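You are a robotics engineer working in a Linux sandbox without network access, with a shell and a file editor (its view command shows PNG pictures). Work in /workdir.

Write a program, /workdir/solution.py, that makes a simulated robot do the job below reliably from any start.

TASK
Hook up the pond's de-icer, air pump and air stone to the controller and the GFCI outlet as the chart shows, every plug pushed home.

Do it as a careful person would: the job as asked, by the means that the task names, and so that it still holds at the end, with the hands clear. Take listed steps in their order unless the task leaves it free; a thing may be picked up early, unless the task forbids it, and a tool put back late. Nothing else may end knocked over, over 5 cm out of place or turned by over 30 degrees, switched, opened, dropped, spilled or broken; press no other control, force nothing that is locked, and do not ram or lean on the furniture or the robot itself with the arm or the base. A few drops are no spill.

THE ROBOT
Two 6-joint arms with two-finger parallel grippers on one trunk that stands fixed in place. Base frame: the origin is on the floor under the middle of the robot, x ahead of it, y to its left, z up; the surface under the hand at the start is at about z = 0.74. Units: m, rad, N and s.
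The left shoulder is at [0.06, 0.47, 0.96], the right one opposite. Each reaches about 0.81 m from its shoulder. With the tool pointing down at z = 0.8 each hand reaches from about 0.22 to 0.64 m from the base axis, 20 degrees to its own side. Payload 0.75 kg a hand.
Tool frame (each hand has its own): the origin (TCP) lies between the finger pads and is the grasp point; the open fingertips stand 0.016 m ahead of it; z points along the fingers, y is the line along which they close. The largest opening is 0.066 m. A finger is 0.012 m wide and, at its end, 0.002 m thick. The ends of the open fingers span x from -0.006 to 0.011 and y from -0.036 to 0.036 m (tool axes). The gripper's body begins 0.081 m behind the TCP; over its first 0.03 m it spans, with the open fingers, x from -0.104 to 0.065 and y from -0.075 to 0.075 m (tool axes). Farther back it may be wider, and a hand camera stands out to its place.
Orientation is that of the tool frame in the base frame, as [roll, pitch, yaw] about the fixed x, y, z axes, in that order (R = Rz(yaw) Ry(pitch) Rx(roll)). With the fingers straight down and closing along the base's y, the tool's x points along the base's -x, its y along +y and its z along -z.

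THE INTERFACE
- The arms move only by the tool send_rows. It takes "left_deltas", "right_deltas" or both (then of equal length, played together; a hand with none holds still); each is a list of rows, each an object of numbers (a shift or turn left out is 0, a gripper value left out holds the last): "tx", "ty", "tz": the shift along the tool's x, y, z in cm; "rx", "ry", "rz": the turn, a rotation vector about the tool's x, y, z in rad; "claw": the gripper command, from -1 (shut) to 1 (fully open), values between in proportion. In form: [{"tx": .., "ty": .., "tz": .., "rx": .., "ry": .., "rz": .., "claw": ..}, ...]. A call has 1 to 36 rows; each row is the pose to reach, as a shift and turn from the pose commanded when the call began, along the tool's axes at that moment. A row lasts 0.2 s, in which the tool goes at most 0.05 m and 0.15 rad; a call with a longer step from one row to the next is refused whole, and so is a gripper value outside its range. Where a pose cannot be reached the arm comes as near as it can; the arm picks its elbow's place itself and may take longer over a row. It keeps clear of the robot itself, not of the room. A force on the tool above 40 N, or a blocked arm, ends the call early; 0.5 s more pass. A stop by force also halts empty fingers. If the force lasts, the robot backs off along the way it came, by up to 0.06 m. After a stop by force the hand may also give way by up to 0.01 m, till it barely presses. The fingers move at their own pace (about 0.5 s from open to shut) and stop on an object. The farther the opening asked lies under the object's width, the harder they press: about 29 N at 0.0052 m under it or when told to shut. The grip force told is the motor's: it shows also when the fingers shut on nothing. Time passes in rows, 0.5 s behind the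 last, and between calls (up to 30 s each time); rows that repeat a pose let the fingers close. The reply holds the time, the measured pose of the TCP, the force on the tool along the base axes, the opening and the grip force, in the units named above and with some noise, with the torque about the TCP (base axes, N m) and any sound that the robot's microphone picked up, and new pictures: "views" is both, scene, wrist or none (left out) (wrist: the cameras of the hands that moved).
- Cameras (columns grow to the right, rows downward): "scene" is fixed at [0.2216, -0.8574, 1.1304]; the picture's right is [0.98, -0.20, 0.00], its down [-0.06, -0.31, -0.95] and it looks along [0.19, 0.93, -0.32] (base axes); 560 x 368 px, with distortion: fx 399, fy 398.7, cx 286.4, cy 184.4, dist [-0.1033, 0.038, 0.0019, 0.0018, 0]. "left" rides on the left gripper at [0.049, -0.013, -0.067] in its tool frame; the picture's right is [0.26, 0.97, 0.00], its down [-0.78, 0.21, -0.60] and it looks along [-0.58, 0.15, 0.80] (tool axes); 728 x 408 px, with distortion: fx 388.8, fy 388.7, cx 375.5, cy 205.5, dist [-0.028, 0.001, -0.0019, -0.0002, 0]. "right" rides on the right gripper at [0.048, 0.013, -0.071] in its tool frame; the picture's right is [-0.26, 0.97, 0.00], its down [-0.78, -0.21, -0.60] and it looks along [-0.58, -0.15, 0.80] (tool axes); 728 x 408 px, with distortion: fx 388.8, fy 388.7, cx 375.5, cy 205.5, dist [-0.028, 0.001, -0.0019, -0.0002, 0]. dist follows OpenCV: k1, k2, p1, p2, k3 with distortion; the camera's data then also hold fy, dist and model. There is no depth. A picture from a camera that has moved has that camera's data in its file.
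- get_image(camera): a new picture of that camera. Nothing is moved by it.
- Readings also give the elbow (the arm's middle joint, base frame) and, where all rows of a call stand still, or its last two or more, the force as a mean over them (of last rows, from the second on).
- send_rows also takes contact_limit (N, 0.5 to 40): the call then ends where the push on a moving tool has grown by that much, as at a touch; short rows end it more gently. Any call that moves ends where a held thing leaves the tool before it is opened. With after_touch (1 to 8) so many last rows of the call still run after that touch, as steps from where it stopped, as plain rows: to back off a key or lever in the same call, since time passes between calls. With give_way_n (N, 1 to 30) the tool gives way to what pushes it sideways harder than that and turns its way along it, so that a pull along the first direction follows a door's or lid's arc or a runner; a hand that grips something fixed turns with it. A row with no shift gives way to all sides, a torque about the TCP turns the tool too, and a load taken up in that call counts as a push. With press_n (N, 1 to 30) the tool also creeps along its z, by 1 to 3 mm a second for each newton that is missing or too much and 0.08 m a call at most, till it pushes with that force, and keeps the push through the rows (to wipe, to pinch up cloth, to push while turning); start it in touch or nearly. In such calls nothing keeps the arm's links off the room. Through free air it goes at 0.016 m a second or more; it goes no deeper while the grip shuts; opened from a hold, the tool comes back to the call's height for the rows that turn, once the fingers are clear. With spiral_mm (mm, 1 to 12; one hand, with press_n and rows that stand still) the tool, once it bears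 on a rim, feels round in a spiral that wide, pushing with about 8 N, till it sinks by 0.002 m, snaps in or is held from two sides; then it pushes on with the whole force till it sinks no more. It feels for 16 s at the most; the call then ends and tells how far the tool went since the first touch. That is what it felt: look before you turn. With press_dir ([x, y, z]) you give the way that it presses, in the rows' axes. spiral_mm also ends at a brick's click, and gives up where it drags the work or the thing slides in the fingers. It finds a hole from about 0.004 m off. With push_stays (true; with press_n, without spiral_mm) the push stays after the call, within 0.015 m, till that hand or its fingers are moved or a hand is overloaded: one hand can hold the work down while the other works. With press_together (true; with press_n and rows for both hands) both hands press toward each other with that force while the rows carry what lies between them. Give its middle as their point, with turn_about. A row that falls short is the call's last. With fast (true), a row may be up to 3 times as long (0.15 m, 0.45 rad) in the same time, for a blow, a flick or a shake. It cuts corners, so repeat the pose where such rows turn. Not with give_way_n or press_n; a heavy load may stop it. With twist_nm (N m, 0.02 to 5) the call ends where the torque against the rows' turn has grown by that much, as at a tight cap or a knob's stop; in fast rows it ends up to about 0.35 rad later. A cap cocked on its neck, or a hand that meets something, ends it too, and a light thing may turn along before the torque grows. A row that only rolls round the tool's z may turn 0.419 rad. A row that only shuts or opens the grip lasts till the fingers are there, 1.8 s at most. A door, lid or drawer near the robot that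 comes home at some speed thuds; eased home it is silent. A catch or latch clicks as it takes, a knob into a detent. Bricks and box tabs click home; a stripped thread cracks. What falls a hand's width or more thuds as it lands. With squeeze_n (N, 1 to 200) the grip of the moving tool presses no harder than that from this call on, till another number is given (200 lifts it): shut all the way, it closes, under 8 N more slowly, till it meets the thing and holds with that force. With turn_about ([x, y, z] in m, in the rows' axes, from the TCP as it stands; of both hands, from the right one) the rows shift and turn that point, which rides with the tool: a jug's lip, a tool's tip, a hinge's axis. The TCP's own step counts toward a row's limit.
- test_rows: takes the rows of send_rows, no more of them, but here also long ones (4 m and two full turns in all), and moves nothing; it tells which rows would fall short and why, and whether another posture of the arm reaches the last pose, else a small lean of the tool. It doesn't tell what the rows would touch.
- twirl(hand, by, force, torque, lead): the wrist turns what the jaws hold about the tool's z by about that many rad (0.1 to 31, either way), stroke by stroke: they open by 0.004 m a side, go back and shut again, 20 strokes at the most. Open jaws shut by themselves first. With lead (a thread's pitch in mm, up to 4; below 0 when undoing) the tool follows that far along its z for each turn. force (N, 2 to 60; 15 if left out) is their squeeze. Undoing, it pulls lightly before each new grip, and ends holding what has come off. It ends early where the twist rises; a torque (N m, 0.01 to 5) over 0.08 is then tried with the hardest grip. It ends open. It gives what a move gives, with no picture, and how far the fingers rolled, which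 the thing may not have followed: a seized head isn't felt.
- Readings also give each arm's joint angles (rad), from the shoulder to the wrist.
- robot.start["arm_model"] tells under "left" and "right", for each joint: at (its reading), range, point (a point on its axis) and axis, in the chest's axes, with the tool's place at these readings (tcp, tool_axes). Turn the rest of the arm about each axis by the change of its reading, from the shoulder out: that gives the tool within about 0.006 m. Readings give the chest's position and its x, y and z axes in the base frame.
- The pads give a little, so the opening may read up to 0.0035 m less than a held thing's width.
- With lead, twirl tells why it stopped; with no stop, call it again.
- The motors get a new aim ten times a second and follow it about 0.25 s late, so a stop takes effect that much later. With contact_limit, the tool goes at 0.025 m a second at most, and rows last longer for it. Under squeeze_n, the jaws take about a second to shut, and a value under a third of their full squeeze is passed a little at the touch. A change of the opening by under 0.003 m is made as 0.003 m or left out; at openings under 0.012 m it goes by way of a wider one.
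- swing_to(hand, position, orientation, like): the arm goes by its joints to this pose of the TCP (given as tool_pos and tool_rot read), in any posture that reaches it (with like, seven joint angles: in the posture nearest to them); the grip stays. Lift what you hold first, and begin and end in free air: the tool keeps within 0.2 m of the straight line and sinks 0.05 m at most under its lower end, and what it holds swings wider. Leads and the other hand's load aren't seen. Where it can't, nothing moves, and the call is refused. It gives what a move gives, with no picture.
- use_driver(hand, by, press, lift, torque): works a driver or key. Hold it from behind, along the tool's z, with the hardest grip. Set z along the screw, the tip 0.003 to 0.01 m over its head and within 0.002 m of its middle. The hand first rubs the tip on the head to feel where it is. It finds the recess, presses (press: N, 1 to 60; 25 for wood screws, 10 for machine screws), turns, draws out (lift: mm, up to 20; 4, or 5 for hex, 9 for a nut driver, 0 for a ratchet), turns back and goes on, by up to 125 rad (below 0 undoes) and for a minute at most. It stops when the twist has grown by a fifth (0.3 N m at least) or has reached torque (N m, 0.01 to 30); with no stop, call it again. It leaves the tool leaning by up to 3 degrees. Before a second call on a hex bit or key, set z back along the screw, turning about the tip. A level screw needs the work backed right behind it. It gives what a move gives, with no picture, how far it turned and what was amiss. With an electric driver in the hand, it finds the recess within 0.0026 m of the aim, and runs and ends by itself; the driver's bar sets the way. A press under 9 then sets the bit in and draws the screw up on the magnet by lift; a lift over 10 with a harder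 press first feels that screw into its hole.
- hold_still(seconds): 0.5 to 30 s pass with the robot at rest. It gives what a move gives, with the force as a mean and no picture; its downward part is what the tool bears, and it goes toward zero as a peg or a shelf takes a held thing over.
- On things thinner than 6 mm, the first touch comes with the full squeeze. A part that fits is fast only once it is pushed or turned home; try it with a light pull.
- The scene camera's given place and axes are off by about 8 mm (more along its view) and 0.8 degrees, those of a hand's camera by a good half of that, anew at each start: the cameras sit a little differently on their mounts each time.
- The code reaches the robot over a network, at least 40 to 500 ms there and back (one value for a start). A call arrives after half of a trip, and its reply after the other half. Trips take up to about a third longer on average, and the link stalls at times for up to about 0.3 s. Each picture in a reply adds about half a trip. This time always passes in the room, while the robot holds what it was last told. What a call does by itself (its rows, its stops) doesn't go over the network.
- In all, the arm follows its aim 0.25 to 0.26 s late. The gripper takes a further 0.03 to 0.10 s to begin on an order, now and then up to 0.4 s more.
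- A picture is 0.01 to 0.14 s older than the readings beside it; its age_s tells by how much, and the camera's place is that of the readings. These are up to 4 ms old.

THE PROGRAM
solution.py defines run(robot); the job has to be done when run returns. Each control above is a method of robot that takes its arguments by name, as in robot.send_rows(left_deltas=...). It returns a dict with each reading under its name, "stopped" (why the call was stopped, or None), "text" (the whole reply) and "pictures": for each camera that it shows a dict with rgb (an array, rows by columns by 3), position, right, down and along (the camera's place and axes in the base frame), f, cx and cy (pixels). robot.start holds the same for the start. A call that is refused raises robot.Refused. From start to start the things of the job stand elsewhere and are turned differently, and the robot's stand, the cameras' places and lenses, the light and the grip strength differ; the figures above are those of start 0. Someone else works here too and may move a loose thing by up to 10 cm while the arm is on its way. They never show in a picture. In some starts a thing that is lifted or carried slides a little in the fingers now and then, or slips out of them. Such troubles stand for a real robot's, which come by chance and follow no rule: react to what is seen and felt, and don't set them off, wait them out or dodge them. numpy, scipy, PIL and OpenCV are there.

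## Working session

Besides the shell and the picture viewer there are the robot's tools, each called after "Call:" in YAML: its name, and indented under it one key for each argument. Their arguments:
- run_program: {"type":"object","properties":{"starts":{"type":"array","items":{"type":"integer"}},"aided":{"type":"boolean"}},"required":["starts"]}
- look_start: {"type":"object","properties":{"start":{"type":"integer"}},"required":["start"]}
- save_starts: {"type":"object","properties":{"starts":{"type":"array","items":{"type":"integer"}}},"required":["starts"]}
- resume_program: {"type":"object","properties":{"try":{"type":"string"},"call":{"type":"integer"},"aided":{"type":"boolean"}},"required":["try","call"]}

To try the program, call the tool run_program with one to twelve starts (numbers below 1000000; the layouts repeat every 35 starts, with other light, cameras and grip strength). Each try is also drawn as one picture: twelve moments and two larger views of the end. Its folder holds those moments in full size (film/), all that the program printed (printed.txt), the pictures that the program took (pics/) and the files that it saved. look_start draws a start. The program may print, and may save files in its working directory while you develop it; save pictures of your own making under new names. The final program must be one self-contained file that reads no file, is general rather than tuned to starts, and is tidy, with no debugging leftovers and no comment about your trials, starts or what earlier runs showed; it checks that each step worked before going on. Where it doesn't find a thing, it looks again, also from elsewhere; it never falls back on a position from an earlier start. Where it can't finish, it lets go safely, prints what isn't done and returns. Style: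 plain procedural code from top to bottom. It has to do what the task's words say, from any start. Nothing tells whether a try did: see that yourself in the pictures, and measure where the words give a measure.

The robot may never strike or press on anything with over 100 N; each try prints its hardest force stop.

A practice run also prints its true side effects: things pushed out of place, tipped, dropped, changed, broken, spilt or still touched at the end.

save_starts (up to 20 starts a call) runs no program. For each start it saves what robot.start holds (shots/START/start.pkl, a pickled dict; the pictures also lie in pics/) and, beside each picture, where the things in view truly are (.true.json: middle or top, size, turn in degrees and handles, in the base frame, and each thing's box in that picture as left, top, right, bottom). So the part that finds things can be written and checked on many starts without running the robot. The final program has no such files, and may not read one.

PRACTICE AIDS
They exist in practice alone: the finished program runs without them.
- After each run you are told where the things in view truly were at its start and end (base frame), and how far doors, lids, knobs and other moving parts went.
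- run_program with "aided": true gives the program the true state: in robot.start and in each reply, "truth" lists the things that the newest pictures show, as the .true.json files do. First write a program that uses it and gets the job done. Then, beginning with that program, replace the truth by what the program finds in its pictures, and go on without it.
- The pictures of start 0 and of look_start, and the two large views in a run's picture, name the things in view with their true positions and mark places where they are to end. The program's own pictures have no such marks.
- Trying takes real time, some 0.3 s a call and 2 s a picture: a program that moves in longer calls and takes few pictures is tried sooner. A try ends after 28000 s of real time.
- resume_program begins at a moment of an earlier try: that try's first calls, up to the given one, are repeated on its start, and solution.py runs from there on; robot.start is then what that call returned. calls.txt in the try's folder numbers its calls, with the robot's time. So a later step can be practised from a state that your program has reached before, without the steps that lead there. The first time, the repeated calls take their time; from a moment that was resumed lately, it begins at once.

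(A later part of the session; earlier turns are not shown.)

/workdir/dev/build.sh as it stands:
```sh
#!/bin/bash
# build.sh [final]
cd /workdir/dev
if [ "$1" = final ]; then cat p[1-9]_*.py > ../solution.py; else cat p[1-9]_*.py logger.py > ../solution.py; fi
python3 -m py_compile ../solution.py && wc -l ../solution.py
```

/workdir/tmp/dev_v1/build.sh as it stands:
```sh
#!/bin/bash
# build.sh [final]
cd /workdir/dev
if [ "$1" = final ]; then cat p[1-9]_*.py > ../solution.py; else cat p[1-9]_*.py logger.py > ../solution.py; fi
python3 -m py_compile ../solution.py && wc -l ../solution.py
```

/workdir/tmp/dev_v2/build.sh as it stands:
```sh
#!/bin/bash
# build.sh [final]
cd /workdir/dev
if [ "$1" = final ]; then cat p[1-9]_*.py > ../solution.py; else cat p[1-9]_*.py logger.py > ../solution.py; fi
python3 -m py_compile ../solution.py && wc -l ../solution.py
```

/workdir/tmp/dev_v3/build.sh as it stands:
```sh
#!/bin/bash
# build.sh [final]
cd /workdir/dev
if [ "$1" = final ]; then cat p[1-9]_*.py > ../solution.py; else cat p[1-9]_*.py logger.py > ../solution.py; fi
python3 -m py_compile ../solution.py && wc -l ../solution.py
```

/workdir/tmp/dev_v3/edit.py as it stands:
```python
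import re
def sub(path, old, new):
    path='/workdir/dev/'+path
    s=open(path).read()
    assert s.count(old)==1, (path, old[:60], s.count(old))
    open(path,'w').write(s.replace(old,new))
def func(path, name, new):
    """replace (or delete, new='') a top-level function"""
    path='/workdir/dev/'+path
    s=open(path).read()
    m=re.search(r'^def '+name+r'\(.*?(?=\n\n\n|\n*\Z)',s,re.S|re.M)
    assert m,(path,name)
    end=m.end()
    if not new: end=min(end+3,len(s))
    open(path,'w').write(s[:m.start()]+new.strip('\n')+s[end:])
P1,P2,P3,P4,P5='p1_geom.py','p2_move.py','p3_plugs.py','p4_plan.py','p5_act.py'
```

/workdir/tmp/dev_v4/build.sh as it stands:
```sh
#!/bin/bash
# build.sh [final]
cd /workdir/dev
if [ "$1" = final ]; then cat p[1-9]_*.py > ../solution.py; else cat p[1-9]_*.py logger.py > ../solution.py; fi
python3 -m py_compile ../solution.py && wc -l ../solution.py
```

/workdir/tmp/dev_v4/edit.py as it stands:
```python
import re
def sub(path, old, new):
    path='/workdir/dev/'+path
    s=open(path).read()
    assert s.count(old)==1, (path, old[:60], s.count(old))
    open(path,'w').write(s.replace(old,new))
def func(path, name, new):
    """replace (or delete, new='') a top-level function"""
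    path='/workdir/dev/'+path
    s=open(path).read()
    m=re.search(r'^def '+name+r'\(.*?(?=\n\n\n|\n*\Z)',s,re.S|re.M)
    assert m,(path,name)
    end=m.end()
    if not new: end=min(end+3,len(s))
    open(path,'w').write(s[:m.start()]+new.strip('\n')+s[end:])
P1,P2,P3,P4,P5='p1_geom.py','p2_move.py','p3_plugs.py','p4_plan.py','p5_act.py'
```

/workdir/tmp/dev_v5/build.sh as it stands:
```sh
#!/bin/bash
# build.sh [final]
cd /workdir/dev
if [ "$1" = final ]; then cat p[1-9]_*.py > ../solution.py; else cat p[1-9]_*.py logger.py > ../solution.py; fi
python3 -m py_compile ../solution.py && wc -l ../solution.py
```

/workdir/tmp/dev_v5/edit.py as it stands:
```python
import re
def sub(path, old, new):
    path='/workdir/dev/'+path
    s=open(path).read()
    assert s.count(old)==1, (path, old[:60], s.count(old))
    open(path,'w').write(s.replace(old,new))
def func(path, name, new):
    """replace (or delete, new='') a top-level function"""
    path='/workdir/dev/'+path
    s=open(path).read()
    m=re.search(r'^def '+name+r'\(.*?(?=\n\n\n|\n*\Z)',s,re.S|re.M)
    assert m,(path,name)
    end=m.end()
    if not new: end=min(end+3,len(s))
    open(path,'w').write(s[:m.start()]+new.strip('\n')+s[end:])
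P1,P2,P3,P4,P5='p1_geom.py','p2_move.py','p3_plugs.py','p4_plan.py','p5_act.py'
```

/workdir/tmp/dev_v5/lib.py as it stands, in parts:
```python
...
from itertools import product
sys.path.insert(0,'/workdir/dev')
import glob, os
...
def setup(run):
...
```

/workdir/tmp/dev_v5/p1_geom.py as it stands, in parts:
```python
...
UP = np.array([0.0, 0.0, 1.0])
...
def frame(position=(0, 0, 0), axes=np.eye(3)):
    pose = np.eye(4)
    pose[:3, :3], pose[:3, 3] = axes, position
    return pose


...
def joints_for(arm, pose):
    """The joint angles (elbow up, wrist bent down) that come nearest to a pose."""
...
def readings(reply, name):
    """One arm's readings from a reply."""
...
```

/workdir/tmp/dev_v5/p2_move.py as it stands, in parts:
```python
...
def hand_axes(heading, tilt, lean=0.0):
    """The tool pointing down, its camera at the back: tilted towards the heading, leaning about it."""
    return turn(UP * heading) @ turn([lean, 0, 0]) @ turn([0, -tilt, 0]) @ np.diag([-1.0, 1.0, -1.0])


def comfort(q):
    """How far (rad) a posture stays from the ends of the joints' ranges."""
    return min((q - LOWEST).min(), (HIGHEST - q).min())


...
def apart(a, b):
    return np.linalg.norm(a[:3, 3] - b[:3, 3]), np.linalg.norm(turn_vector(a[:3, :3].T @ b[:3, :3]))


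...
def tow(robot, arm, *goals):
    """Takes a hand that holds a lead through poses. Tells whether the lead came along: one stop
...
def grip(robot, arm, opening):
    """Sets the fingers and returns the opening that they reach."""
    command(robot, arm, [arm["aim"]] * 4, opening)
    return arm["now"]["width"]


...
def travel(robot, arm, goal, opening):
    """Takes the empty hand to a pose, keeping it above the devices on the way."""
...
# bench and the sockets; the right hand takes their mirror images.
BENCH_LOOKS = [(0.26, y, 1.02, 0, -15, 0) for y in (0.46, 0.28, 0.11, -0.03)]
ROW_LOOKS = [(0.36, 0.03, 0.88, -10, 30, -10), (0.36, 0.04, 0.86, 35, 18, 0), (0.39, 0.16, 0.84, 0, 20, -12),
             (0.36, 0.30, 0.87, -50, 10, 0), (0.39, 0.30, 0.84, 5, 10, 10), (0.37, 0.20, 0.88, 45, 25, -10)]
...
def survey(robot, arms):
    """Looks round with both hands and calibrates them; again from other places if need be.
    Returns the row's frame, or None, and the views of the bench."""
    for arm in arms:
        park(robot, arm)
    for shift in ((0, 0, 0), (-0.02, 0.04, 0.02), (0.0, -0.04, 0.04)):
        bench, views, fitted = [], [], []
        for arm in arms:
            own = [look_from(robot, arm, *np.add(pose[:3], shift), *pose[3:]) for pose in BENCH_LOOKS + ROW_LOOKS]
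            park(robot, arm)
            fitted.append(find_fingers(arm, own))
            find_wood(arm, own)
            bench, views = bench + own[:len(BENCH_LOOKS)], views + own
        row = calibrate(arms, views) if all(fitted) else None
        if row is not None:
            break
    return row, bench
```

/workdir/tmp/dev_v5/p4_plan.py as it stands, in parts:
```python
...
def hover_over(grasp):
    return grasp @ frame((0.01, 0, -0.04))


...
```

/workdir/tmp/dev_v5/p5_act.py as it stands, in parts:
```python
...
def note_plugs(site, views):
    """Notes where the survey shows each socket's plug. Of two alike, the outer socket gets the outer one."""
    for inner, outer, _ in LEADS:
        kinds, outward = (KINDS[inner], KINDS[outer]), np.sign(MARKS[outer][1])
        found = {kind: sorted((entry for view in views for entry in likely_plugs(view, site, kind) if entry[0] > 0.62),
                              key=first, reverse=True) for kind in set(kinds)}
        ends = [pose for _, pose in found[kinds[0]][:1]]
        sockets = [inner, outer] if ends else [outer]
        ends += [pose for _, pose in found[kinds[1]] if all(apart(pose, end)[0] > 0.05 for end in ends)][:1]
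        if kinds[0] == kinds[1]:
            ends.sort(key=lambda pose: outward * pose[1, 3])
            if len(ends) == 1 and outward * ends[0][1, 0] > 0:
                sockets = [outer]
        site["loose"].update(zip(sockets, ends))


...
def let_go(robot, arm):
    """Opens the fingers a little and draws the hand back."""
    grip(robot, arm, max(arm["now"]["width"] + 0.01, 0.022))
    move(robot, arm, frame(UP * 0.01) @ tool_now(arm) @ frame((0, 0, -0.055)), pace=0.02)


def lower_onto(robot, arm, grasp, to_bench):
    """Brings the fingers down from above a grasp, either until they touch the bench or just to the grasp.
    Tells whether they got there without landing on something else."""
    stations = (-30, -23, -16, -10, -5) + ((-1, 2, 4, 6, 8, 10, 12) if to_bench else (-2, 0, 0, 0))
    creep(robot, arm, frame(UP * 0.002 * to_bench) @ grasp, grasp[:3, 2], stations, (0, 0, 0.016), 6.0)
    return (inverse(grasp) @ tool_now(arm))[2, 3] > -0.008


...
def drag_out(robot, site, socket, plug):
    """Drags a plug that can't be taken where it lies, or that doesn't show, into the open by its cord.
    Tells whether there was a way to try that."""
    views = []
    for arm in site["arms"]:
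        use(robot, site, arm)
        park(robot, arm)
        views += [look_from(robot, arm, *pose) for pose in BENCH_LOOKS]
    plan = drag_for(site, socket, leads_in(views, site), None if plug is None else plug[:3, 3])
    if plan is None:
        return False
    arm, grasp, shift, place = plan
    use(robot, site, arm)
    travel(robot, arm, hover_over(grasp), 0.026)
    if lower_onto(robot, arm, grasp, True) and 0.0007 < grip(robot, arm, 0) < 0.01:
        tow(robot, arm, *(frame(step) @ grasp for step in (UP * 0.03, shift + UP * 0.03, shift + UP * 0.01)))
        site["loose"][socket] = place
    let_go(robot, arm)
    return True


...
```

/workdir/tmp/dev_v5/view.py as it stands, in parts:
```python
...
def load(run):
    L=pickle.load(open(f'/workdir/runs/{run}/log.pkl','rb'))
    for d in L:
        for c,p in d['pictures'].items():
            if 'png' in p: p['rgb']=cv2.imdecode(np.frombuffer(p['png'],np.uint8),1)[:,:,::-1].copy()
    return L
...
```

View /workdir/tmp/v.png

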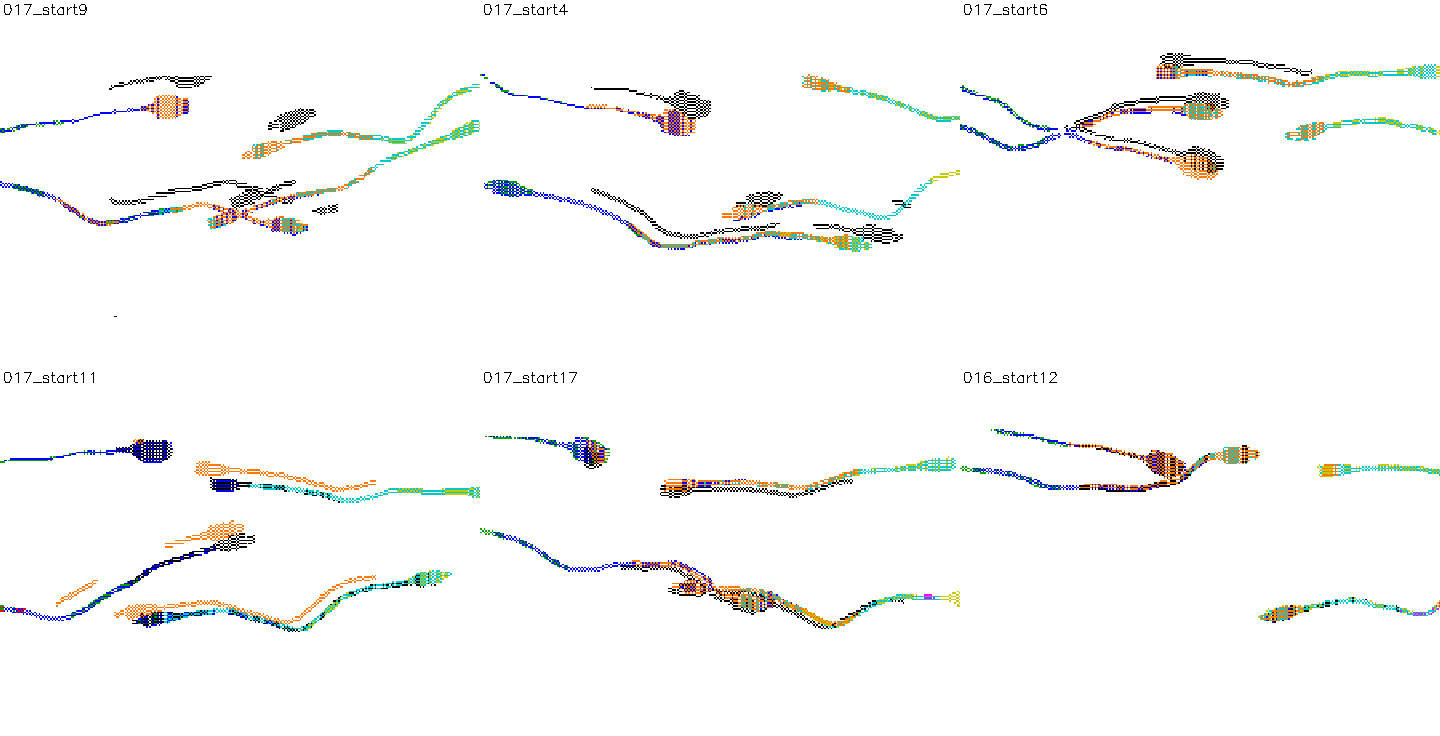

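```bash
cd /workdir; python3 - <<'E'
import sys; sys.path.insert(0,'/workdir/dev')
from edit import *
sub(P2,"for y in (0.46, 0.28, 0.11, -0.03)]","for y in (0.46, 0.29, 0.12, 0.0)]")
sub(P2,"for shift in ((0, 0, 0), (-0.02, 0.04, 0.02), (0.0, -0.04, 0.04)):","for shift in ((0, 0, 0), (-0.02, 0.04, 0.02), (0.02, 0.02, 0.04)):")
sub(P5,"if all(apart(pose, end)[0] > 0.05 for end in ends)]","if all(apart(pose, end)[0] > 0.1 for end in ends)]")
sub(P5,'''    travel(robot, arm, hover_over(grasp), 0.026)
    if lower_onto(robot, arm, grasp, True) and 0.0007 < grip(robot, arm, 0) < 0.01:
        tow(robot, arm, *(frame(step) @ grasp for step in (UP * 0.03, shift + UP * 0.03, shift + UP * 0.01)))
        site["loose"][socket] = place
    let_go(robot, arm)
    return True
''','''    for deeper in (0.0, 0.003):
        travel(robot, arm, hover_over(grasp), 0.026)
        if lower_onto(robot, arm, frame(-UP * deeper) @ grasp, True) and 0.0007 < grip(robot, arm, 0) < 0.01:
            tow(robot, arm, *(frame(step) @ grasp for step in (UP * 0.03, shift + UP * 0.03, shift + UP * 0.01)))
            let_go(robot, arm)
            site["loose"][socket] = place
            break
        let_go(robot, arm)
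    return True
''')
E
cat > dev/t_c.py <<'E'
import sys; sys.path.insert(0,'/workdir/dev')
from lib import *
for run in [f'017_start{s}' for s in (17,8,9,12)]:
    L,arms,row,view=setup(run)
    a=arms['left']; print(run,a['shoulder'])
    for p in BENCH_LOOKS+ROW_LOOKS:
        q=joints_for(a,frame(p[:3],hand_axes(*np.radians(p[3:])))); 
        if run.endswith('17'): print('  ',p,q,round(comfort(q),2))
import glob
print({tuple(np.round(load(r.split('/')[-1])[0]['chest position'],3)) for r in glob.glob('/workdir/runs/017_*')})
E
OMP_NUM_THREADS=1 python3 dev/t_c.py
```

```text
017_start17 [0.06 0.47 0.96]
   (0.26, 0.46, 1.02, 0, -15, 0) [ 0.04 -0.34  2.08  0.01  1.67  0.04] 0.52
   (0.26, 0.29, 1.02, 0, -15, 0) [ 0.62 -0.15  1.9   0.15  1.61  0.61] 0.58
   (0.26, 0.12, 1.02, 0, -15, 0) [0.95 0.25 1.4  0.21 1.65 0.95] 0.54
   (0.26, 0.0, 1.02, 0, -15, 0) [1.08 0.71 0.65 0.24 1.9  1.14] 0.25
   (0.36, 0.03, 0.88, -10, 30, -10) [ 1.09  0.46  1.65 -0.53  0.64  1.32] 0.52
   (0.36, 0.04, 0.86, 35, 18, 0) [ 1.08  0.72  1.17 -0.32  1.3   1.79] 0.5
   (0.39, 0.16, 0.84, 0, 20, -12) [ 0.8   0.33  1.97 -0.25  0.46  1.04] 0.34
   (0.36, 0.3, 0.87, -50, 10, 0) [ 0.48  0.07  2.18  0.1   0.73 -0.47] 0.61
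   (0.39, 0.3, 0.84, 5, 10, 10) [ 0.61  0.27  2.02 -0.33  0.85  0.9 ] 0.73
   (0.37, 0.2, 0.88, 45, 25, -10) [ 0.93  0.27  1.92 -0.58  0.93  2.11] 0.81
017_start8 [0.06 0.47 0.96]
017_start9 [0.06 0.47 0.96]
017_start12 [0.06 0.47 0.96]
{(np.float64(0.0), np.float64(0.0), np.float64(0.96))}
```

```bash
cd /workdir; dev/build.sh; cp -r dev tmp/dev_v6
```

```text
1682 ../solution.py
```

Call:
run_program:
  starts: [35,36,37,38,40,45,48,49,52,43,47,51]

```text
start 35: the program ran to its end; ended at 816 s after 613 calls; force stops 0; side effects: none; picture: runs/018_start35/film.png
truly, at the start (base frame, m): red lead middle [0.404, 0.309, 0.744]; red plug middle [0.417, 0.525, 0.749], turned 0.0 degrees; red plug middle [0.416, 0.093, 0.749], turned 180.0 degrees; black lead middle [0.465, 0.3, 0.744]; black plug middle [0.478, 0.487, 0.752], turned -3.0 degrees; black plug middle [0.461, 0.117, 0.749], turned 177.0 degrees; blue hose middle [0.263, -0.134, 0.743]; blue plug middle [0.234, 0.035, 0.747], turned 13.0 degrees; blue plug middle [0.314, -0.299, 0.747], turned -167.0 degrees; yellow lead middle [0.48, -0.218, 0.743]; yellow plug middle [0.475, -0.054, 0.746], turned 3.0 degrees; yellow plug middle [0.491, -0.383, 0.746], turned -177.0 degrees
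truly, at the end (base frame, m): red lead middle [0.391, 0.231, 0.762]; red plug middle [0.491, 0.355, 0.79], turned -90.0 degrees; red plug middle [0.491, 0.105, 0.778], turned -90.0 degrees; black lead middle [0.397, 0.13, 0.761]; black plug middle [0.495, 0.205, 0.778], turned -90.0 degrees; black plug middle [0.49, 0.051, 0.778], turned -92.0 degrees; blue hose middle [0.395, -0.207, 0.757]; blue plug middle [0.491, -0.15, 0.774], turned -90.0 degrees; blue plug middle [0.491, -0.265, 0.766], turned -89.0 degrees; yellow lead middle [0.4, -0.051, 0.766]; yellow plug middle [0.489, -0.005, 0.778], turned -90.0 degrees; yellow plug middle [0.489, -0.1, 0.775], turned -89.0 degrees

start 36: the program ran to its end; ended at 1013 s after 668 calls; force stops 1, the hardest at 41 N; side effects: none; picture: runs/018_start36/film.png
truly, at the start (base frame, m): red lead middle [0.368, 0.183, 0.745]; red plug middle [0.378, 0.402, 0.749], turned -6.0 degrees; red plug middle [0.33, -0.027, 0.749], turned 174.0 degrees; black lead middle [0.383, 0.248, 0.744]; black plug middle [0.444, 0.425, 0.752], turned -18.0 degrees; black plug middle [0.331, 0.072, 0.749], turned 162.0 degrees; blue hose middle [0.249, -0.124, 0.743]; blue plug middle [0.209, 0.043, 0.747], turned 17.0 degrees; blue plug middle [0.31, -0.284, 0.747], turned -163.0 degrees; yellow lead middle [0.448, -0.095, 0.743]; yellow plug middle [0.435, 0.069, 0.746], turned 5.0 degrees; yellow plug middle [0.466, -0.259, 0.746], turned -175.0 degrees; chart middle [0.744, -0.057, 0.873], turned -86.0 degrees
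truly, at the end (base frame, m): red lead middle [0.387, 0.236, 0.783]; red plug middle [0.49, 0.355, 0.79], turned -90.0 degrees; red plug middle [0.491, 0.105, 0.778], turned -90.0 degrees; black lead middle [0.397, 0.129, 0.76]; black plug middle [0.495, 0.205, 0.778], turned -90.0 degrees; black plug middle [0.49, 0.051, 0.778], turned -92.0 degrees; blue hose middle [0.395, -0.208, 0.757]; blue plug middle [0.491, -0.15, 0.774], turned -89.0 degrees; blue plug middle [0.491, -0.265, 0.766], turned -90.0 degrees; yellow lead middle [0.401, -0.051, 0.76]; yellow plug middle [0.489, -0.005, 0.778], turned -90.0 degrees; yellow plug middle [0.49, -0.1, 0.774], turned -89.0 degrees

start 37: the program ran to its end; ended at 776 s after 624 calls; force stops 0; side effects: none; picture: runs/018_start37/film.png
truly, at the start (base frame, m): red lead middle [0.386, 0.259, 0.744]; red plug middle [0.415, 0.473, 0.749], turned -5.0 degrees; red plug middle [0.381, 0.043, 0.749], turned 175.0 degrees; black lead middle [0.522, 0.344, 0.744]; black plug middle [0.534, 0.53, 0.752], turned -2.0 degrees; black plug middle [0.519, 0.16, 0.749], turned 178.0 degrees; blue hose middle [0.321, -0.086, 0.743]; blue plug middle [0.324, 0.086, 0.747], turned 3.0 degrees; blue plug middle [0.342, -0.256, 0.747], turned -177.0 degrees; yellow lead middle [0.515, -0.088, 0.743]; yellow plug middle [0.515, 0.077, 0.746], turned 1.0 degrees; yellow plug middle [0.522, -0.253, 0.746], turned -179.0 degrees
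truly, at the end (base frame, m): red lead middle [0.441, 0.33, 0.763]; red plug middle [0.541, 0.455, 0.79], turned -90.0 degrees; black lead middle [0.448, 0.228, 0.759]; black plug middle [0.541, 0.15, 0.778], turned -90.0 degrees; blue hose middle [0.445, -0.106, 0.757]; blue plug middle [0.541, -0.05, 0.774], turned -90.0 degrees; blue plug middle [0.54, -0.165, 0.766], turned -90.0 degrees; yellow lead middle [0.451, 0.049, 0.763]; yellow plug middle [0.54, 0.095, 0.778], turned -91.0 degrees; yellow plug middle [0.54, 0.0, 0.775], turned -89.0 degrees

start 38: the program ran to its end; ended at 1071 s after 658 calls; force stops 0; side effects: none; picture: runs/018_start38/film.png
truly, at the start (base frame, m): red lead middle [0.291, 0.198, 0.744]; red plug middle [0.278, 0.414, 0.749], turned 7.0 degrees; red plug middle [0.328, -0.015, 0.749], turned -173.0 degrees; black lead middle [0.427, 0.326, 0.744]; black plug middle [0.43, 0.513, 0.752], turned 0.0 degrees; black plug middle [0.433, 0.142, 0.749], turned -180.0 degrees; blue hose middle [0.361, -0.093, 0.743]; blue plug middle [0.335, 0.077, 0.747], turned 13.0 degrees; blue plug middle [0.409, -0.258, 0.747], turned -168.0 degrees; yellow lead middle [0.435, -0.189, 0.743]; yellow plug middle [0.44, -0.025, 0.746], turned -1.0 degrees; yellow plug middle [0.436, -0.354, 0.746], turned 179.0 degrees; chart middle [0.726, -0.022, 0.873], turned -90.0 degrees
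truly, at the end (base frame, m): red lead middle [0.39, 0.229, 0.762]; red plug middle [0.491, 0.355, 0.79], turned -90.0 degrees; red plug middle [0.49, 0.105, 0.777], turned -90.0 degrees; black lead middle [0.397, 0.129, 0.758]; black plug middle [0.494, 0.205, 0.778], turned -90.0 degrees; black plug middle [0.491, 0.05, 0.777], turned -91.0 degrees; blue hose middle [0.395, -0.206, 0.757]; blue plug middle [0.491, -0.15, 0.774], turned -90.0 degrees; blue plug middle [0.491, -0.265, 0.766], turned -91.0 degrees; yellow lead middle [0.406, -0.035, 0.759]; yellow plug middle [0.489, -0.005, 0.778], turned -90.0 degrees; yellow plug middle [0.49, -0.1, 0.774], turned -90.0 degrees

start 40: the program ran to its end; ended at 874 s after 680 calls; force stops 0; side effects: none; picture: runs/018_start40/film.png
truly, at the start (base frame, m): red lead middle [0.338, 0.187, 0.744]; red plug middle [0.284, 0.396, 0.749], turned 18.0 degrees; red plug middle [0.415, -0.015, 0.749], turned -162.0 degrees; black lead middle [0.473, 0.29, 0.744]; black plug middle [0.527, 0.469, 0.752], turned -16.0 degrees; black plug middle [0.428, 0.112, 0.749], turned 164.0 degrees; blue hose middle [0.424, -0.331, 0.743]; blue plug middle [0.387, -0.163, 0.747], turned 16.0 degrees; blue plug middle [0.484, -0.492, 0.747], turned -164.0 degrees; yellow lead middle [0.467, -0.214, 0.743]; yellow plug middle [0.464, -0.05, 0.746], turned 2.0 degrees; yellow plug middle [0.476, -0.379, 0.746], turned -178.0 degrees; chart middle [0.738, -0.059, 0.873], turned -89.0 degrees
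truly, at the end (base frame, m): red lead middle [0.389, 0.179, 0.768]; red plug middle [0.491, 0.305, 0.791], turned -90.0 degrees; red plug middle [0.491, 0.055, 0.778], turned -90.0 degrees; black lead middle [0.399, 0.075, 0.762]; black plug middle [0.494, 0.155, 0.778], turned -90.0 degrees; black plug middle [0.491, 0.0, 0.777], turned -89.0 degrees; blue hose middle [0.395, -0.257, 0.758]; blue plug middle [0.491, -0.2, 0.774], turned -90.0 degrees; blue plug middle [0.49, -0.315, 0.766], turned -90.0 degrees; yellow lead middle [0.403, -0.094, 0.761]; yellow plug middle [0.489, -0.054, 0.778], turned -92.0 degrees; yellow plug middle [0.489, -0.151, 0.774], turned -89.0 degrees

start 45: the program ran to its end; ended at 706 s after 528 calls; force stops 1, the hardest at 40 N; side effects: none; picture: runs/018_start45/film.png
truly, at the start (base frame, m): red lead middle [0.275, 0.3, 0.744]; red plug middle [0.255, 0.516, 0.749], turned 9.0 degrees; red plug middle [0.32, 0.089, 0.749], turned -171.0 degrees; black lead middle [0.458, 0.399, 0.744]; black plug middle [0.484, 0.585, 0.752], turned -7.0 degrees; black plug middle [0.441, 0.216, 0.749], turned 173.0 degrees; blue hose middle [0.37, -0.108, 0.743]; blue plug middle [0.393, 0.062, 0.747], turned -4.0 degrees; blue plug middle [0.371, -0.28, 0.747], turned 176.0 degrees; yellow lead middle [0.425, -0.025, 0.743]; yellow plug middle [0.43, 0.139, 0.746], turned -1.0 degrees; yellow plug middle [0.425, -0.19, 0.746], turned 179.0 degrees; chart middle [0.737, 0.105, 0.873], turned -98.0 degrees
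truly, at the end (base frame, m): red lead middle [0.39, 0.33, 0.764]; red plug middle [0.491, 0.455, 0.79], turned -90.0 degrees; red plug middle [0.491, 0.205, 0.778], turned -90.0 degrees; black lead middle [0.397, 0.23, 0.759]; black plug middle [0.495, 0.305, 0.778], turned -90.0 degrees; black plug middle [0.491, 0.15, 0.778], turned -91.0 degrees; blue hose middle [0.396, -0.104, 0.757]; blue plug middle [0.491, -0.05, 0.774], turned -90.0 degrees; blue plug middle [0.491, -0.166, 0.766], turned -89.0 degrees; yellow lead middle [0.418, 0.009, 0.77]; yellow plug middle [0.489, 0.094, 0.778], turned -87.0 degrees; yellow plug middle [0.489, -0.001, 0.774], turned -86.0 degrees

start 48: the program ran to its end; ended at 872 s after 550 calls; force stops 0; side effects: none; picture: runs/018_start48/film.png
truly, at the start (base frame, m): red lead middle [0.264, 0.181, 0.744]; red plug middle [0.221, 0.393, 0.749], turned 15.0 degrees; red plug middle [0.331, -0.024, 0.749], turned -165.0 degrees; black lead middle [0.452, 0.288, 0.744]; black plug middle [0.478, 0.473, 0.752], turned -7.0 degrees; black plug middle [0.435, 0.105, 0.749], turned 173.0 degrees; blue hose middle [0.248, -0.154, 0.743]; blue plug middle [0.279, 0.015, 0.747], turned -6.0 degrees; blue plug middle [0.241, -0.326, 0.747], turned 174.0 degrees; yellow lead middle [0.438, -0.142, 0.743]; yellow plug middle [0.42, 0.022, 0.746], turned 7.0 degrees; chart middle [0.749, 0.019, 0.873], turned -83.0 degrees
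truly, at the end (base frame, m): red lead middle [0.39, 0.229, 0.763]; red plug middle [0.491, 0.355, 0.791], turned -89.0 degrees; red plug middle [0.491, 0.105, 0.778], turned -90.0 degrees; black lead middle [0.397, 0.129, 0.759]; black plug middle [0.495, 0.205, 0.778], turned -90.0 degrees; black plug middle [0.491, 0.05, 0.778], turned -91.0 degrees; blue hose middle [0.395, -0.206, 0.758]; blue plug middle [0.491, -0.15, 0.774], turned -90.0 degrees; blue plug middle [0.491, -0.265, 0.766], turned -91.0 degrees; yellow lead middle [0.401, -0.051, 0.758]; yellow plug middle [0.489, -0.005, 0.777], turned -90.0 degrees; yellow plug middle [0.489, -0.1, 0.773], turned -89.0 degrees

start 49: the program ran to its end; ended at 828 s after 636 calls; force stops 0; side effects: none; picture: runs/018_start49/film.png
truly, at the start (base frame, m): red lead middle [0.461, 0.244, 0.744]; red plug middle [0.531, 0.448, 0.749], turned -16.0 degrees; red plug middle [0.414, 0.033, 0.749], turned 164.0 degrees; black lead middle [0.418, 0.306, 0.744]; black plug middle [0.435, 0.493, 0.752], turned -4.0 degrees; black plug middle [0.409, 0.123, 0.749], turned 176.0 degrees; blue hose middle [0.279, -0.082, 0.743]; blue plug middle [0.298, 0.089, 0.747], turned -2.0 degrees; blue plug middle [0.283, -0.253, 0.747], turned 178.0 degrees; yellow lead middle [0.447, -0.209, 0.743]; yellow plug middle [0.416, -0.047, 0.746], turned 12.0 degrees; yellow plug middle [0.484, -0.37, 0.746], turned -168.0 degrees
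truly, at the end (base frame, m): red lead middle [0.39, 0.23, 0.761]; red plug middle [0.491, 0.355, 0.79], turned -89.0 degrees; red plug middle [0.491, 0.105, 0.777], turned -91.0 degrees; black lead middle [0.405, 0.11, 0.765]; black plug middle [0.495, 0.205, 0.778], turned -90.0 degrees; black plug middle [0.49, 0.05, 0.778], turned -89.0 degrees; blue hose middle [0.395, -0.207, 0.757]; blue plug middle [0.491, -0.15, 0.774], turned -90.0 degrees; blue plug middle [0.491, -0.265, 0.766], turned -89.0 degrees; yellow lead middle [0.401, -0.052, 0.762]; yellow plug middle [0.49, -0.005, 0.778], turned -90.0 degrees; yellow plug middle [0.489, -0.101, 0.774], turned -88.0 degrees

start 52: the program ran to its end; ended at 936 s after 689 calls; force stops 1, the hardest at 46 N; side effects: none; picture: runs/018_start52/film.png
truly, at the start (base frame, m): red lead middle [0.34, 0.167, 0.746]; red plug middle [0.392, 0.379, 0.749], turned -14.0 degrees; red plug middle [0.286, -0.04, 0.749], turned 167.0 degrees; black lead middle [0.51, 0.345, 0.744]; black plug middle [0.56, 0.526, 0.752], turned -14.0 degrees; black plug middle [0.469, 0.166, 0.749], turned 166.0 degrees; blue hose middle [0.287, -0.14, 0.743]; blue plug middle [0.304, 0.031, 0.747], turned -2.0 degrees; blue plug middle [0.293, -0.312, 0.747], turned 178.0 degrees; yellow lead middle [0.441, -0.111, 0.743]; yellow plug middle [0.429, 0.053, 0.746], turned 5.0 degrees; yellow plug middle [0.459, -0.275, 0.746], turned -175.0 degrees; chart middle [0.721, 0.031, 0.873], turned -88.0 degrees
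truly, at the end (base frame, m): red lead middle [0.39, 0.236, 0.765]; red plug middle [0.49, 0.355, 0.79], turned -90.0 degrees; red plug middle [0.491, 0.105, 0.778], turned -91.0 degrees; black lead middle [0.397, 0.128, 0.76]; black plug middle [0.495, 0.205, 0.778], turned -90.0 degrees; black plug middle [0.491, 0.05, 0.778], turned -90.0 degrees; blue hose middle [0.395, -0.207, 0.757]; blue plug middle [0.491, -0.15, 0.774], turned -90.0 degrees; yellow lead middle [0.401, -0.051, 0.763]; yellow plug middle [0.489, -0.005, 0.778], turned -91.0 degrees; yellow plug middle [0.49, -0.101, 0.774], turned -89.0 degrees

start 43: the program ran to its end; ended at 686 s after 527 calls; force stops 0; side effects: none; picture: runs/018_start43/film.png
truly, at the start (base frame, m): red lead middle [0.307, 0.161, 0.746]; red plug middle [0.374, 0.367, 0.749], turned -16.0 degrees; red plug middle [0.253, -0.048, 0.749], turned 164.0 degrees; black lead middle [0.444, 0.314, 0.744]; black plug middle [0.473, 0.499, 0.752], turned -8.0 degrees; black plug middle [0.424, 0.132, 0.749], turned 172.0 degrees; blue hose middle [0.322, -0.099, 0.743]; blue plug middle [0.275, 0.066, 0.747], turned 20.0 degrees; blue plug middle [0.39, -0.257, 0.747], turned -160.0 degrees; yellow lead middle [0.442, -0.206, 0.743]; yellow plug middle [0.461, -0.043, 0.746], turned -6.0 degrees; yellow plug middle [0.428, -0.371, 0.746], turned 174.0 degrees; chart middle [0.73, 0.006, 0.873], turned -78.0 degrees
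truly, at the end (base frame, m): red lead middle [0.39, 0.233, 0.766]; red plug middle [0.491, 0.355, 0.79], turned -90.0 degrees; red plug middle [0.491, 0.105, 0.778], turned -91.0 degrees; black lead middle [0.397, 0.13, 0.759]; black plug middle [0.495, 0.205, 0.778], turned -90.0 degrees; black plug middle [0.491, 0.05, 0.778], turned -91.0 degrees; blue hose middle [0.395, -0.207, 0.757]; blue plug middle [0.491, -0.15, 0.774], turned -90.0 degrees; blue plug middle [0.491, -0.265, 0.766], turned -90.0 degrees; yellow lead middle [0.401, -0.054, 0.761]; yellow plug middle [0.489, -0.005, 0.778], turned -89.0 degrees; yellow plug middle [0.49, -0.1, 0.775], turned -90.0 degrees

start 47: the program ran to its end; ended at 721 s after 541 calls; force stops 0; side effects: none; picture: runs/018_start47/film.png
truly, at the start (base frame, m): red lead middle [0.432, 0.169, 0.744]; red plug middle [0.458, -0.043, 0.749], turned -178.0 degrees; black lead middle [0.493, 0.226, 0.744]; black plug middle [0.548, 0.405, 0.752], turned -16.0 degrees; black plug middle [0.447, 0.048, 0.749], turned 164.0 degrees; blue hose middle [0.293, -0.271, 0.743]; blue plug middle [0.264, -0.101, 0.747], turned 13.0 degrees; blue plug middle [0.344, -0.435, 0.747], turned -167.0 degrees; yellow lead middle [0.454, -0.327, 0.743]; yellow plug middle [0.443, -0.162, 0.746], turned 5.0 degrees; yellow plug middle [0.471, -0.491, 0.746], turned -175.0 degrees
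truly, at the end (base frame, m): red lead middle [0.395, 0.119, 0.764]; red plug middle [0.49, 0.255, 0.789], turned -89.0 degrees; red plug middle [0.491, 0.005, 0.778], turned -91.0 degrees; black lead middle [0.397, 0.028, 0.763]; black plug middle [0.495, 0.105, 0.778], turned -90.0 degrees; black plug middle [0.491, -0.05, 0.778], turned -90.0 degrees; blue hose middle [0.395, -0.307, 0.757]; blue plug middle [0.491, -0.25, 0.774], turned -90.0 degrees; blue plug middle [0.491, -0.365, 0.766], turned -90.0 degrees; yellow lead middle [0.401, -0.151, 0.762]; yellow plug middle [0.49, -0.105, 0.778], turned -90.0 degrees; yellow plug middle [0.489, -0.2, 0.775], turned -91.0 degrees

start 51: the program ran to its end; ended at 1059 s after 794 calls; force stops 0; side effects: none; picture: runs/018_start51/film.png
truly, at the start (base frame, m): red lead middle [0.41, 0.226, 0.744]; red plug middle [0.399, 0.442, 0.749], turned 6.0 degrees; red plug middle [0.445, 0.012, 0.749], turned -174.0 degrees; black lead middle [0.505, 0.211, 0.744]; black plug middle [0.523, 0.397, 0.752], turned -4.0 degrees; black plug middle [0.496, 0.027, 0.749], turned 176.0 degrees; blue hose middle [0.309, -0.239, 0.743]; blue plug middle [0.289, -0.411, 0.747], turned 161.0 degrees; yellow lead middle [0.407, -0.136, 0.743]; yellow plug middle [0.372, 0.025, 0.746], turned 13.0 degrees; yellow plug middle [0.447, -0.296, 0.746], turned -167.0 degrees
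truly, at the end (base frame, m): red lead middle [0.44, 0.18, 0.763]; red plug middle [0.541, 0.305, 0.79], turned -90.0 degrees; red plug middle [0.541, 0.055, 0.777], turned -90.0 degrees; black lead middle [0.448, 0.082, 0.757]; black plug middle [0.544, 0.155, 0.778], turned -90.0 degrees; black plug middle [0.54, -0.001, 0.778], turned -88.0 degrees; blue hose middle [0.445, -0.257, 0.758]; blue plug middle [0.541, -0.2, 0.774], turned -90.0 degrees; blue plug middle [0.541, -0.315, 0.767], turned -90.0 degrees; yellow lead middle [0.45, -0.099, 0.762]; yellow plug middle [0.539, -0.056, 0.778], turned -89.0 degrees; yellow plug middle [0.539, -0.149, 0.775], turned -94.0 degrees
```

```bash
cd /workdir; cat > dev/triage.sh <<'E'
#!/bin/bash
for d in /workdir/runs/$1_start*; do echo "--- $(basename $d) $(cat $d/printed.txt | head -3)"; grep -E 'force on|FAILED|DRAG|NOT|SPY|rest |Trace|SNAG|CROWD|TRAPPED|None|grip 0.0$|thud' $d/notes.txt | sed -E "s/\{'red.*\}//; s/array//g; s/\(the readings.*//" | cut -c1-170; grep -E ' gap ' $d/notes.txt | tail -8 | awk '{printf "%s ", ($3=="12"?$5:$4)}'; echo; done
E
chmod +x dev/triage.sh; dev/triage.sh 018
```

```text
--- 018_start35 
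 399   CROWDED
 417   DRAG [241.5  32.1 745. ]  ('right', ([261.5, -49.2, 754.5]), ([  60., -160.,    0.]), '[ 293.5 -130.2  745. ] h109 p0.0')
 506   CROWDED
 524   DRAG [ 320.9 -383.2  745. ]  ('right', ([ 335.3, -322.5,  754.5]), ([ 20., 120.,   0.]), '[ 344.4 -263.9  745. ] h-100 p0.0')
0.7 -0.3 -1.0 0.8 -1.7 -2.0 0.4 -1.2 
--- 018_start36 
 343   CROWDED
 361   DRAG [400.  335.7 750. ]  ('left', ([393.2, 306.1, 755. ]), ([ 20., -80.,   0.]), '[407.1 255.8 750. ] h102 p0.0')
 452   CROWDED
 470   DRAG [217.2  44.4 745.5]  ('right', ([ 276.2, -173.4,  755. ]), ([ 100., -160.,    0.]), '[ 282.9 -127.9  745.5] h114 p0.0')
 480    !! {'stopped': 'stopped in row 1 (right hand): the force on the tool passed its limit at 41 N 
 492   CROWDED
 510   DRAG [216.5  42.4 745.5]  ('right', ([ 273.7, -182.3,  755. ]), ([ 120., -160.,    0.]), '[ 288.7 -135.5  745.5] h117 p0.0')
0.6 -0.3 -0.2 1.4 0.1 0.2 1.3 0.5 
--- 018_start37 
 316   TRAPPED
 334   DRAG [378.9  45.2 750.1]  ('left', ([386. ,  95. , 758.1]), ([-20., 120.,   0.]), '[372.5 165.2 750.1] h-83 p0.0')
-0.3 -0.3 -0.7 0.1 -0.7 -1.3 -1.0 0.3 
--- 018_start38 
  94   CROWDED
 112   DRAG [ 425.2 -263.5  742.9]  ('right', ([ 387.2, -122.5,  753.4]), ([ -0., 140.,   0.]), '[ 402.6 -127.8  742.9] h-84 p0.0')
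 131   CROWDED
 149   DRAG [ 388.4 -156.6  742.9]  ('right', ([ 372.6, -108.7,  753.4]), ([40., 60.,  0.]), '[396.  -96.3 742.9] h-109 p0.0')
 360   TRAPPED
 378   DRAG [335.8  73.5 743.9]  ('right', ([343.3, -63.4, 753.4]), ([  -0., -200.,    0.]), '[ 341.3 -126.4  743.9] h91 p0.0')
-0.5 -0.3 0.7 0.7 -0.6 -0.9 0.6 -0.5 
--- 018_start40 
  96   CROWDED
 114   DRAG [ 430.8 -302.8  749.1]  ('right', ([ 397. , -113.4,  759.6]), ([-20., 100.,   0.]), '[ 412.4 -202.5  749.1] h-79 p0.0')
 131   CROWDED
 149   DRAG [ 422.7 -209.5  749.1]  ('right', ([ 372.9, -122. ,  759.6]), ([-40., 120.,   0.]), '[370.4 -95.5 749.1] h-68 p0.0')
-1.4 -0.2 -0.4 0.9 0.0 0.4 0.4 0.4 
--- 018_start43 
  94   CROWDED
 112   DRAG [ 402.7 -246.4  748.6]  ('right', ([ 368.4, -138.7,  759.1]), ([-40., 160.,   0.]), '[357.6 -87.9 748.6] h-75 p0.0')
-0.1 0.1 -0.9 0.5 -0.8 -2.0 -2.3 -0.7 
--- 018_start45 
 150    !! {'stopped': 'stopped in row 1 (left hand): the force on the tool passed its limit at 40 N 
-0.8 -0.5 -0.3 0.9 1.0 0.5 -0.2 -1.1 
--- 018_start47 
 159   direct inf None
 159   rest 10.5 left tilt15 lean10  c0.9 [352.  -55.2 749. ] h-76 p0.0
1.6 0.1 -0.1 -0.2 -0.9 -0.7 0.2 1.1 
--- 018_start48 
-1.1 0.1 -1.0 0.6 0.7 1.6 -0.1 -0.4 
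--- 018_start49 
 272   CROWDED
 290   DRAG [413.9 123.4 749.3]  ('left', ([421.1, 170.1, 757.3]), ([-20., 100.,   0.]), '[408.  223.4 749.3] h-82 p0.0')
 393   CROWDED
 411   DRAG [393.8 333.9 752.3]  ('left', ([385.6, 126.2, 757.3]), ([  20., -100.,    0.]), '[395.1 233.8 752.3] h93 p0.0')
-0.9 -0.3 0.1 0.7 -0.4 -1.1 -0.0 -0.7 
--- 018_start51 
  50   rest 16.4 left tilt15 lean10  c1.3 [298.5 116.6 750.2] h-130 p0.0
 121   gap POWER None 0.26(-7.0,0.0,-3.4) share0.28
 123   gap POWER None 0.06(-7.0,0.0,-3.4) share0.14
 168   in hand None 0.53(2.0,0.0,2.3) 0.89(13.0,-0.0,3.4) share0.27
 168   rest inf None None
 191   in hand None 0.21(-1.0,0.0,-2.3) 0.95(-0.0,-8.0,6.8) share0.44
 194   NOT picked
 197   CROWDED
 215   DRAG [403.7 -38.8 750.2]  ('left', ([356.1,  65.6, 758.2]), ([ -0., 140.,   0.]), '[371.8  92.  750.2] h-82 p0.0')
 234   rest 16.1 left tilt20 lean0 HIGH c0.0 [299.  176.6 750.2] h-90 p0.0
 385   CROWDED
 403   DRAG [445.6  10.  750.2]  ('left', ([407.7, 156.2, 758.2]), ([-120.,  120.,    0.]), '[372.8 151.5 750.2] h-56 p0.0')
-0.4 -0.0 0.3 0.3 -0.3 -1.1 -1.3 -1.1 
--- 018_start52 
  62    !! {'stopped': 'stopped in row 1 (left hand): the force on the tool passed its limit at 46 N 
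  63   NOT picked
  68   rest 11.1 left tilt5 lean20 HIGH c6.6 [346.7 227.3 750.4] h-128 p0.0
  82   NOT picked
 103   DRAG [466.4 167.9 750.4]  ('left', ([488.1, 265.3, 758.2]), ([-120., -200.,    0.]), '[436.7 137.9 750.4] h47 p0.0')
 382   CROWDED
 400   DRAG [284.6 -42.  750.4]  ('left', ([334.7,  64.6, 758.4]), ([-60., 160.,   0.]), '[291.7 108.  750.4] h-82 p0.0')
1.7 -0.6 -0.7 0.3 -1.6 -1.5 -0.3 -0.2 
```

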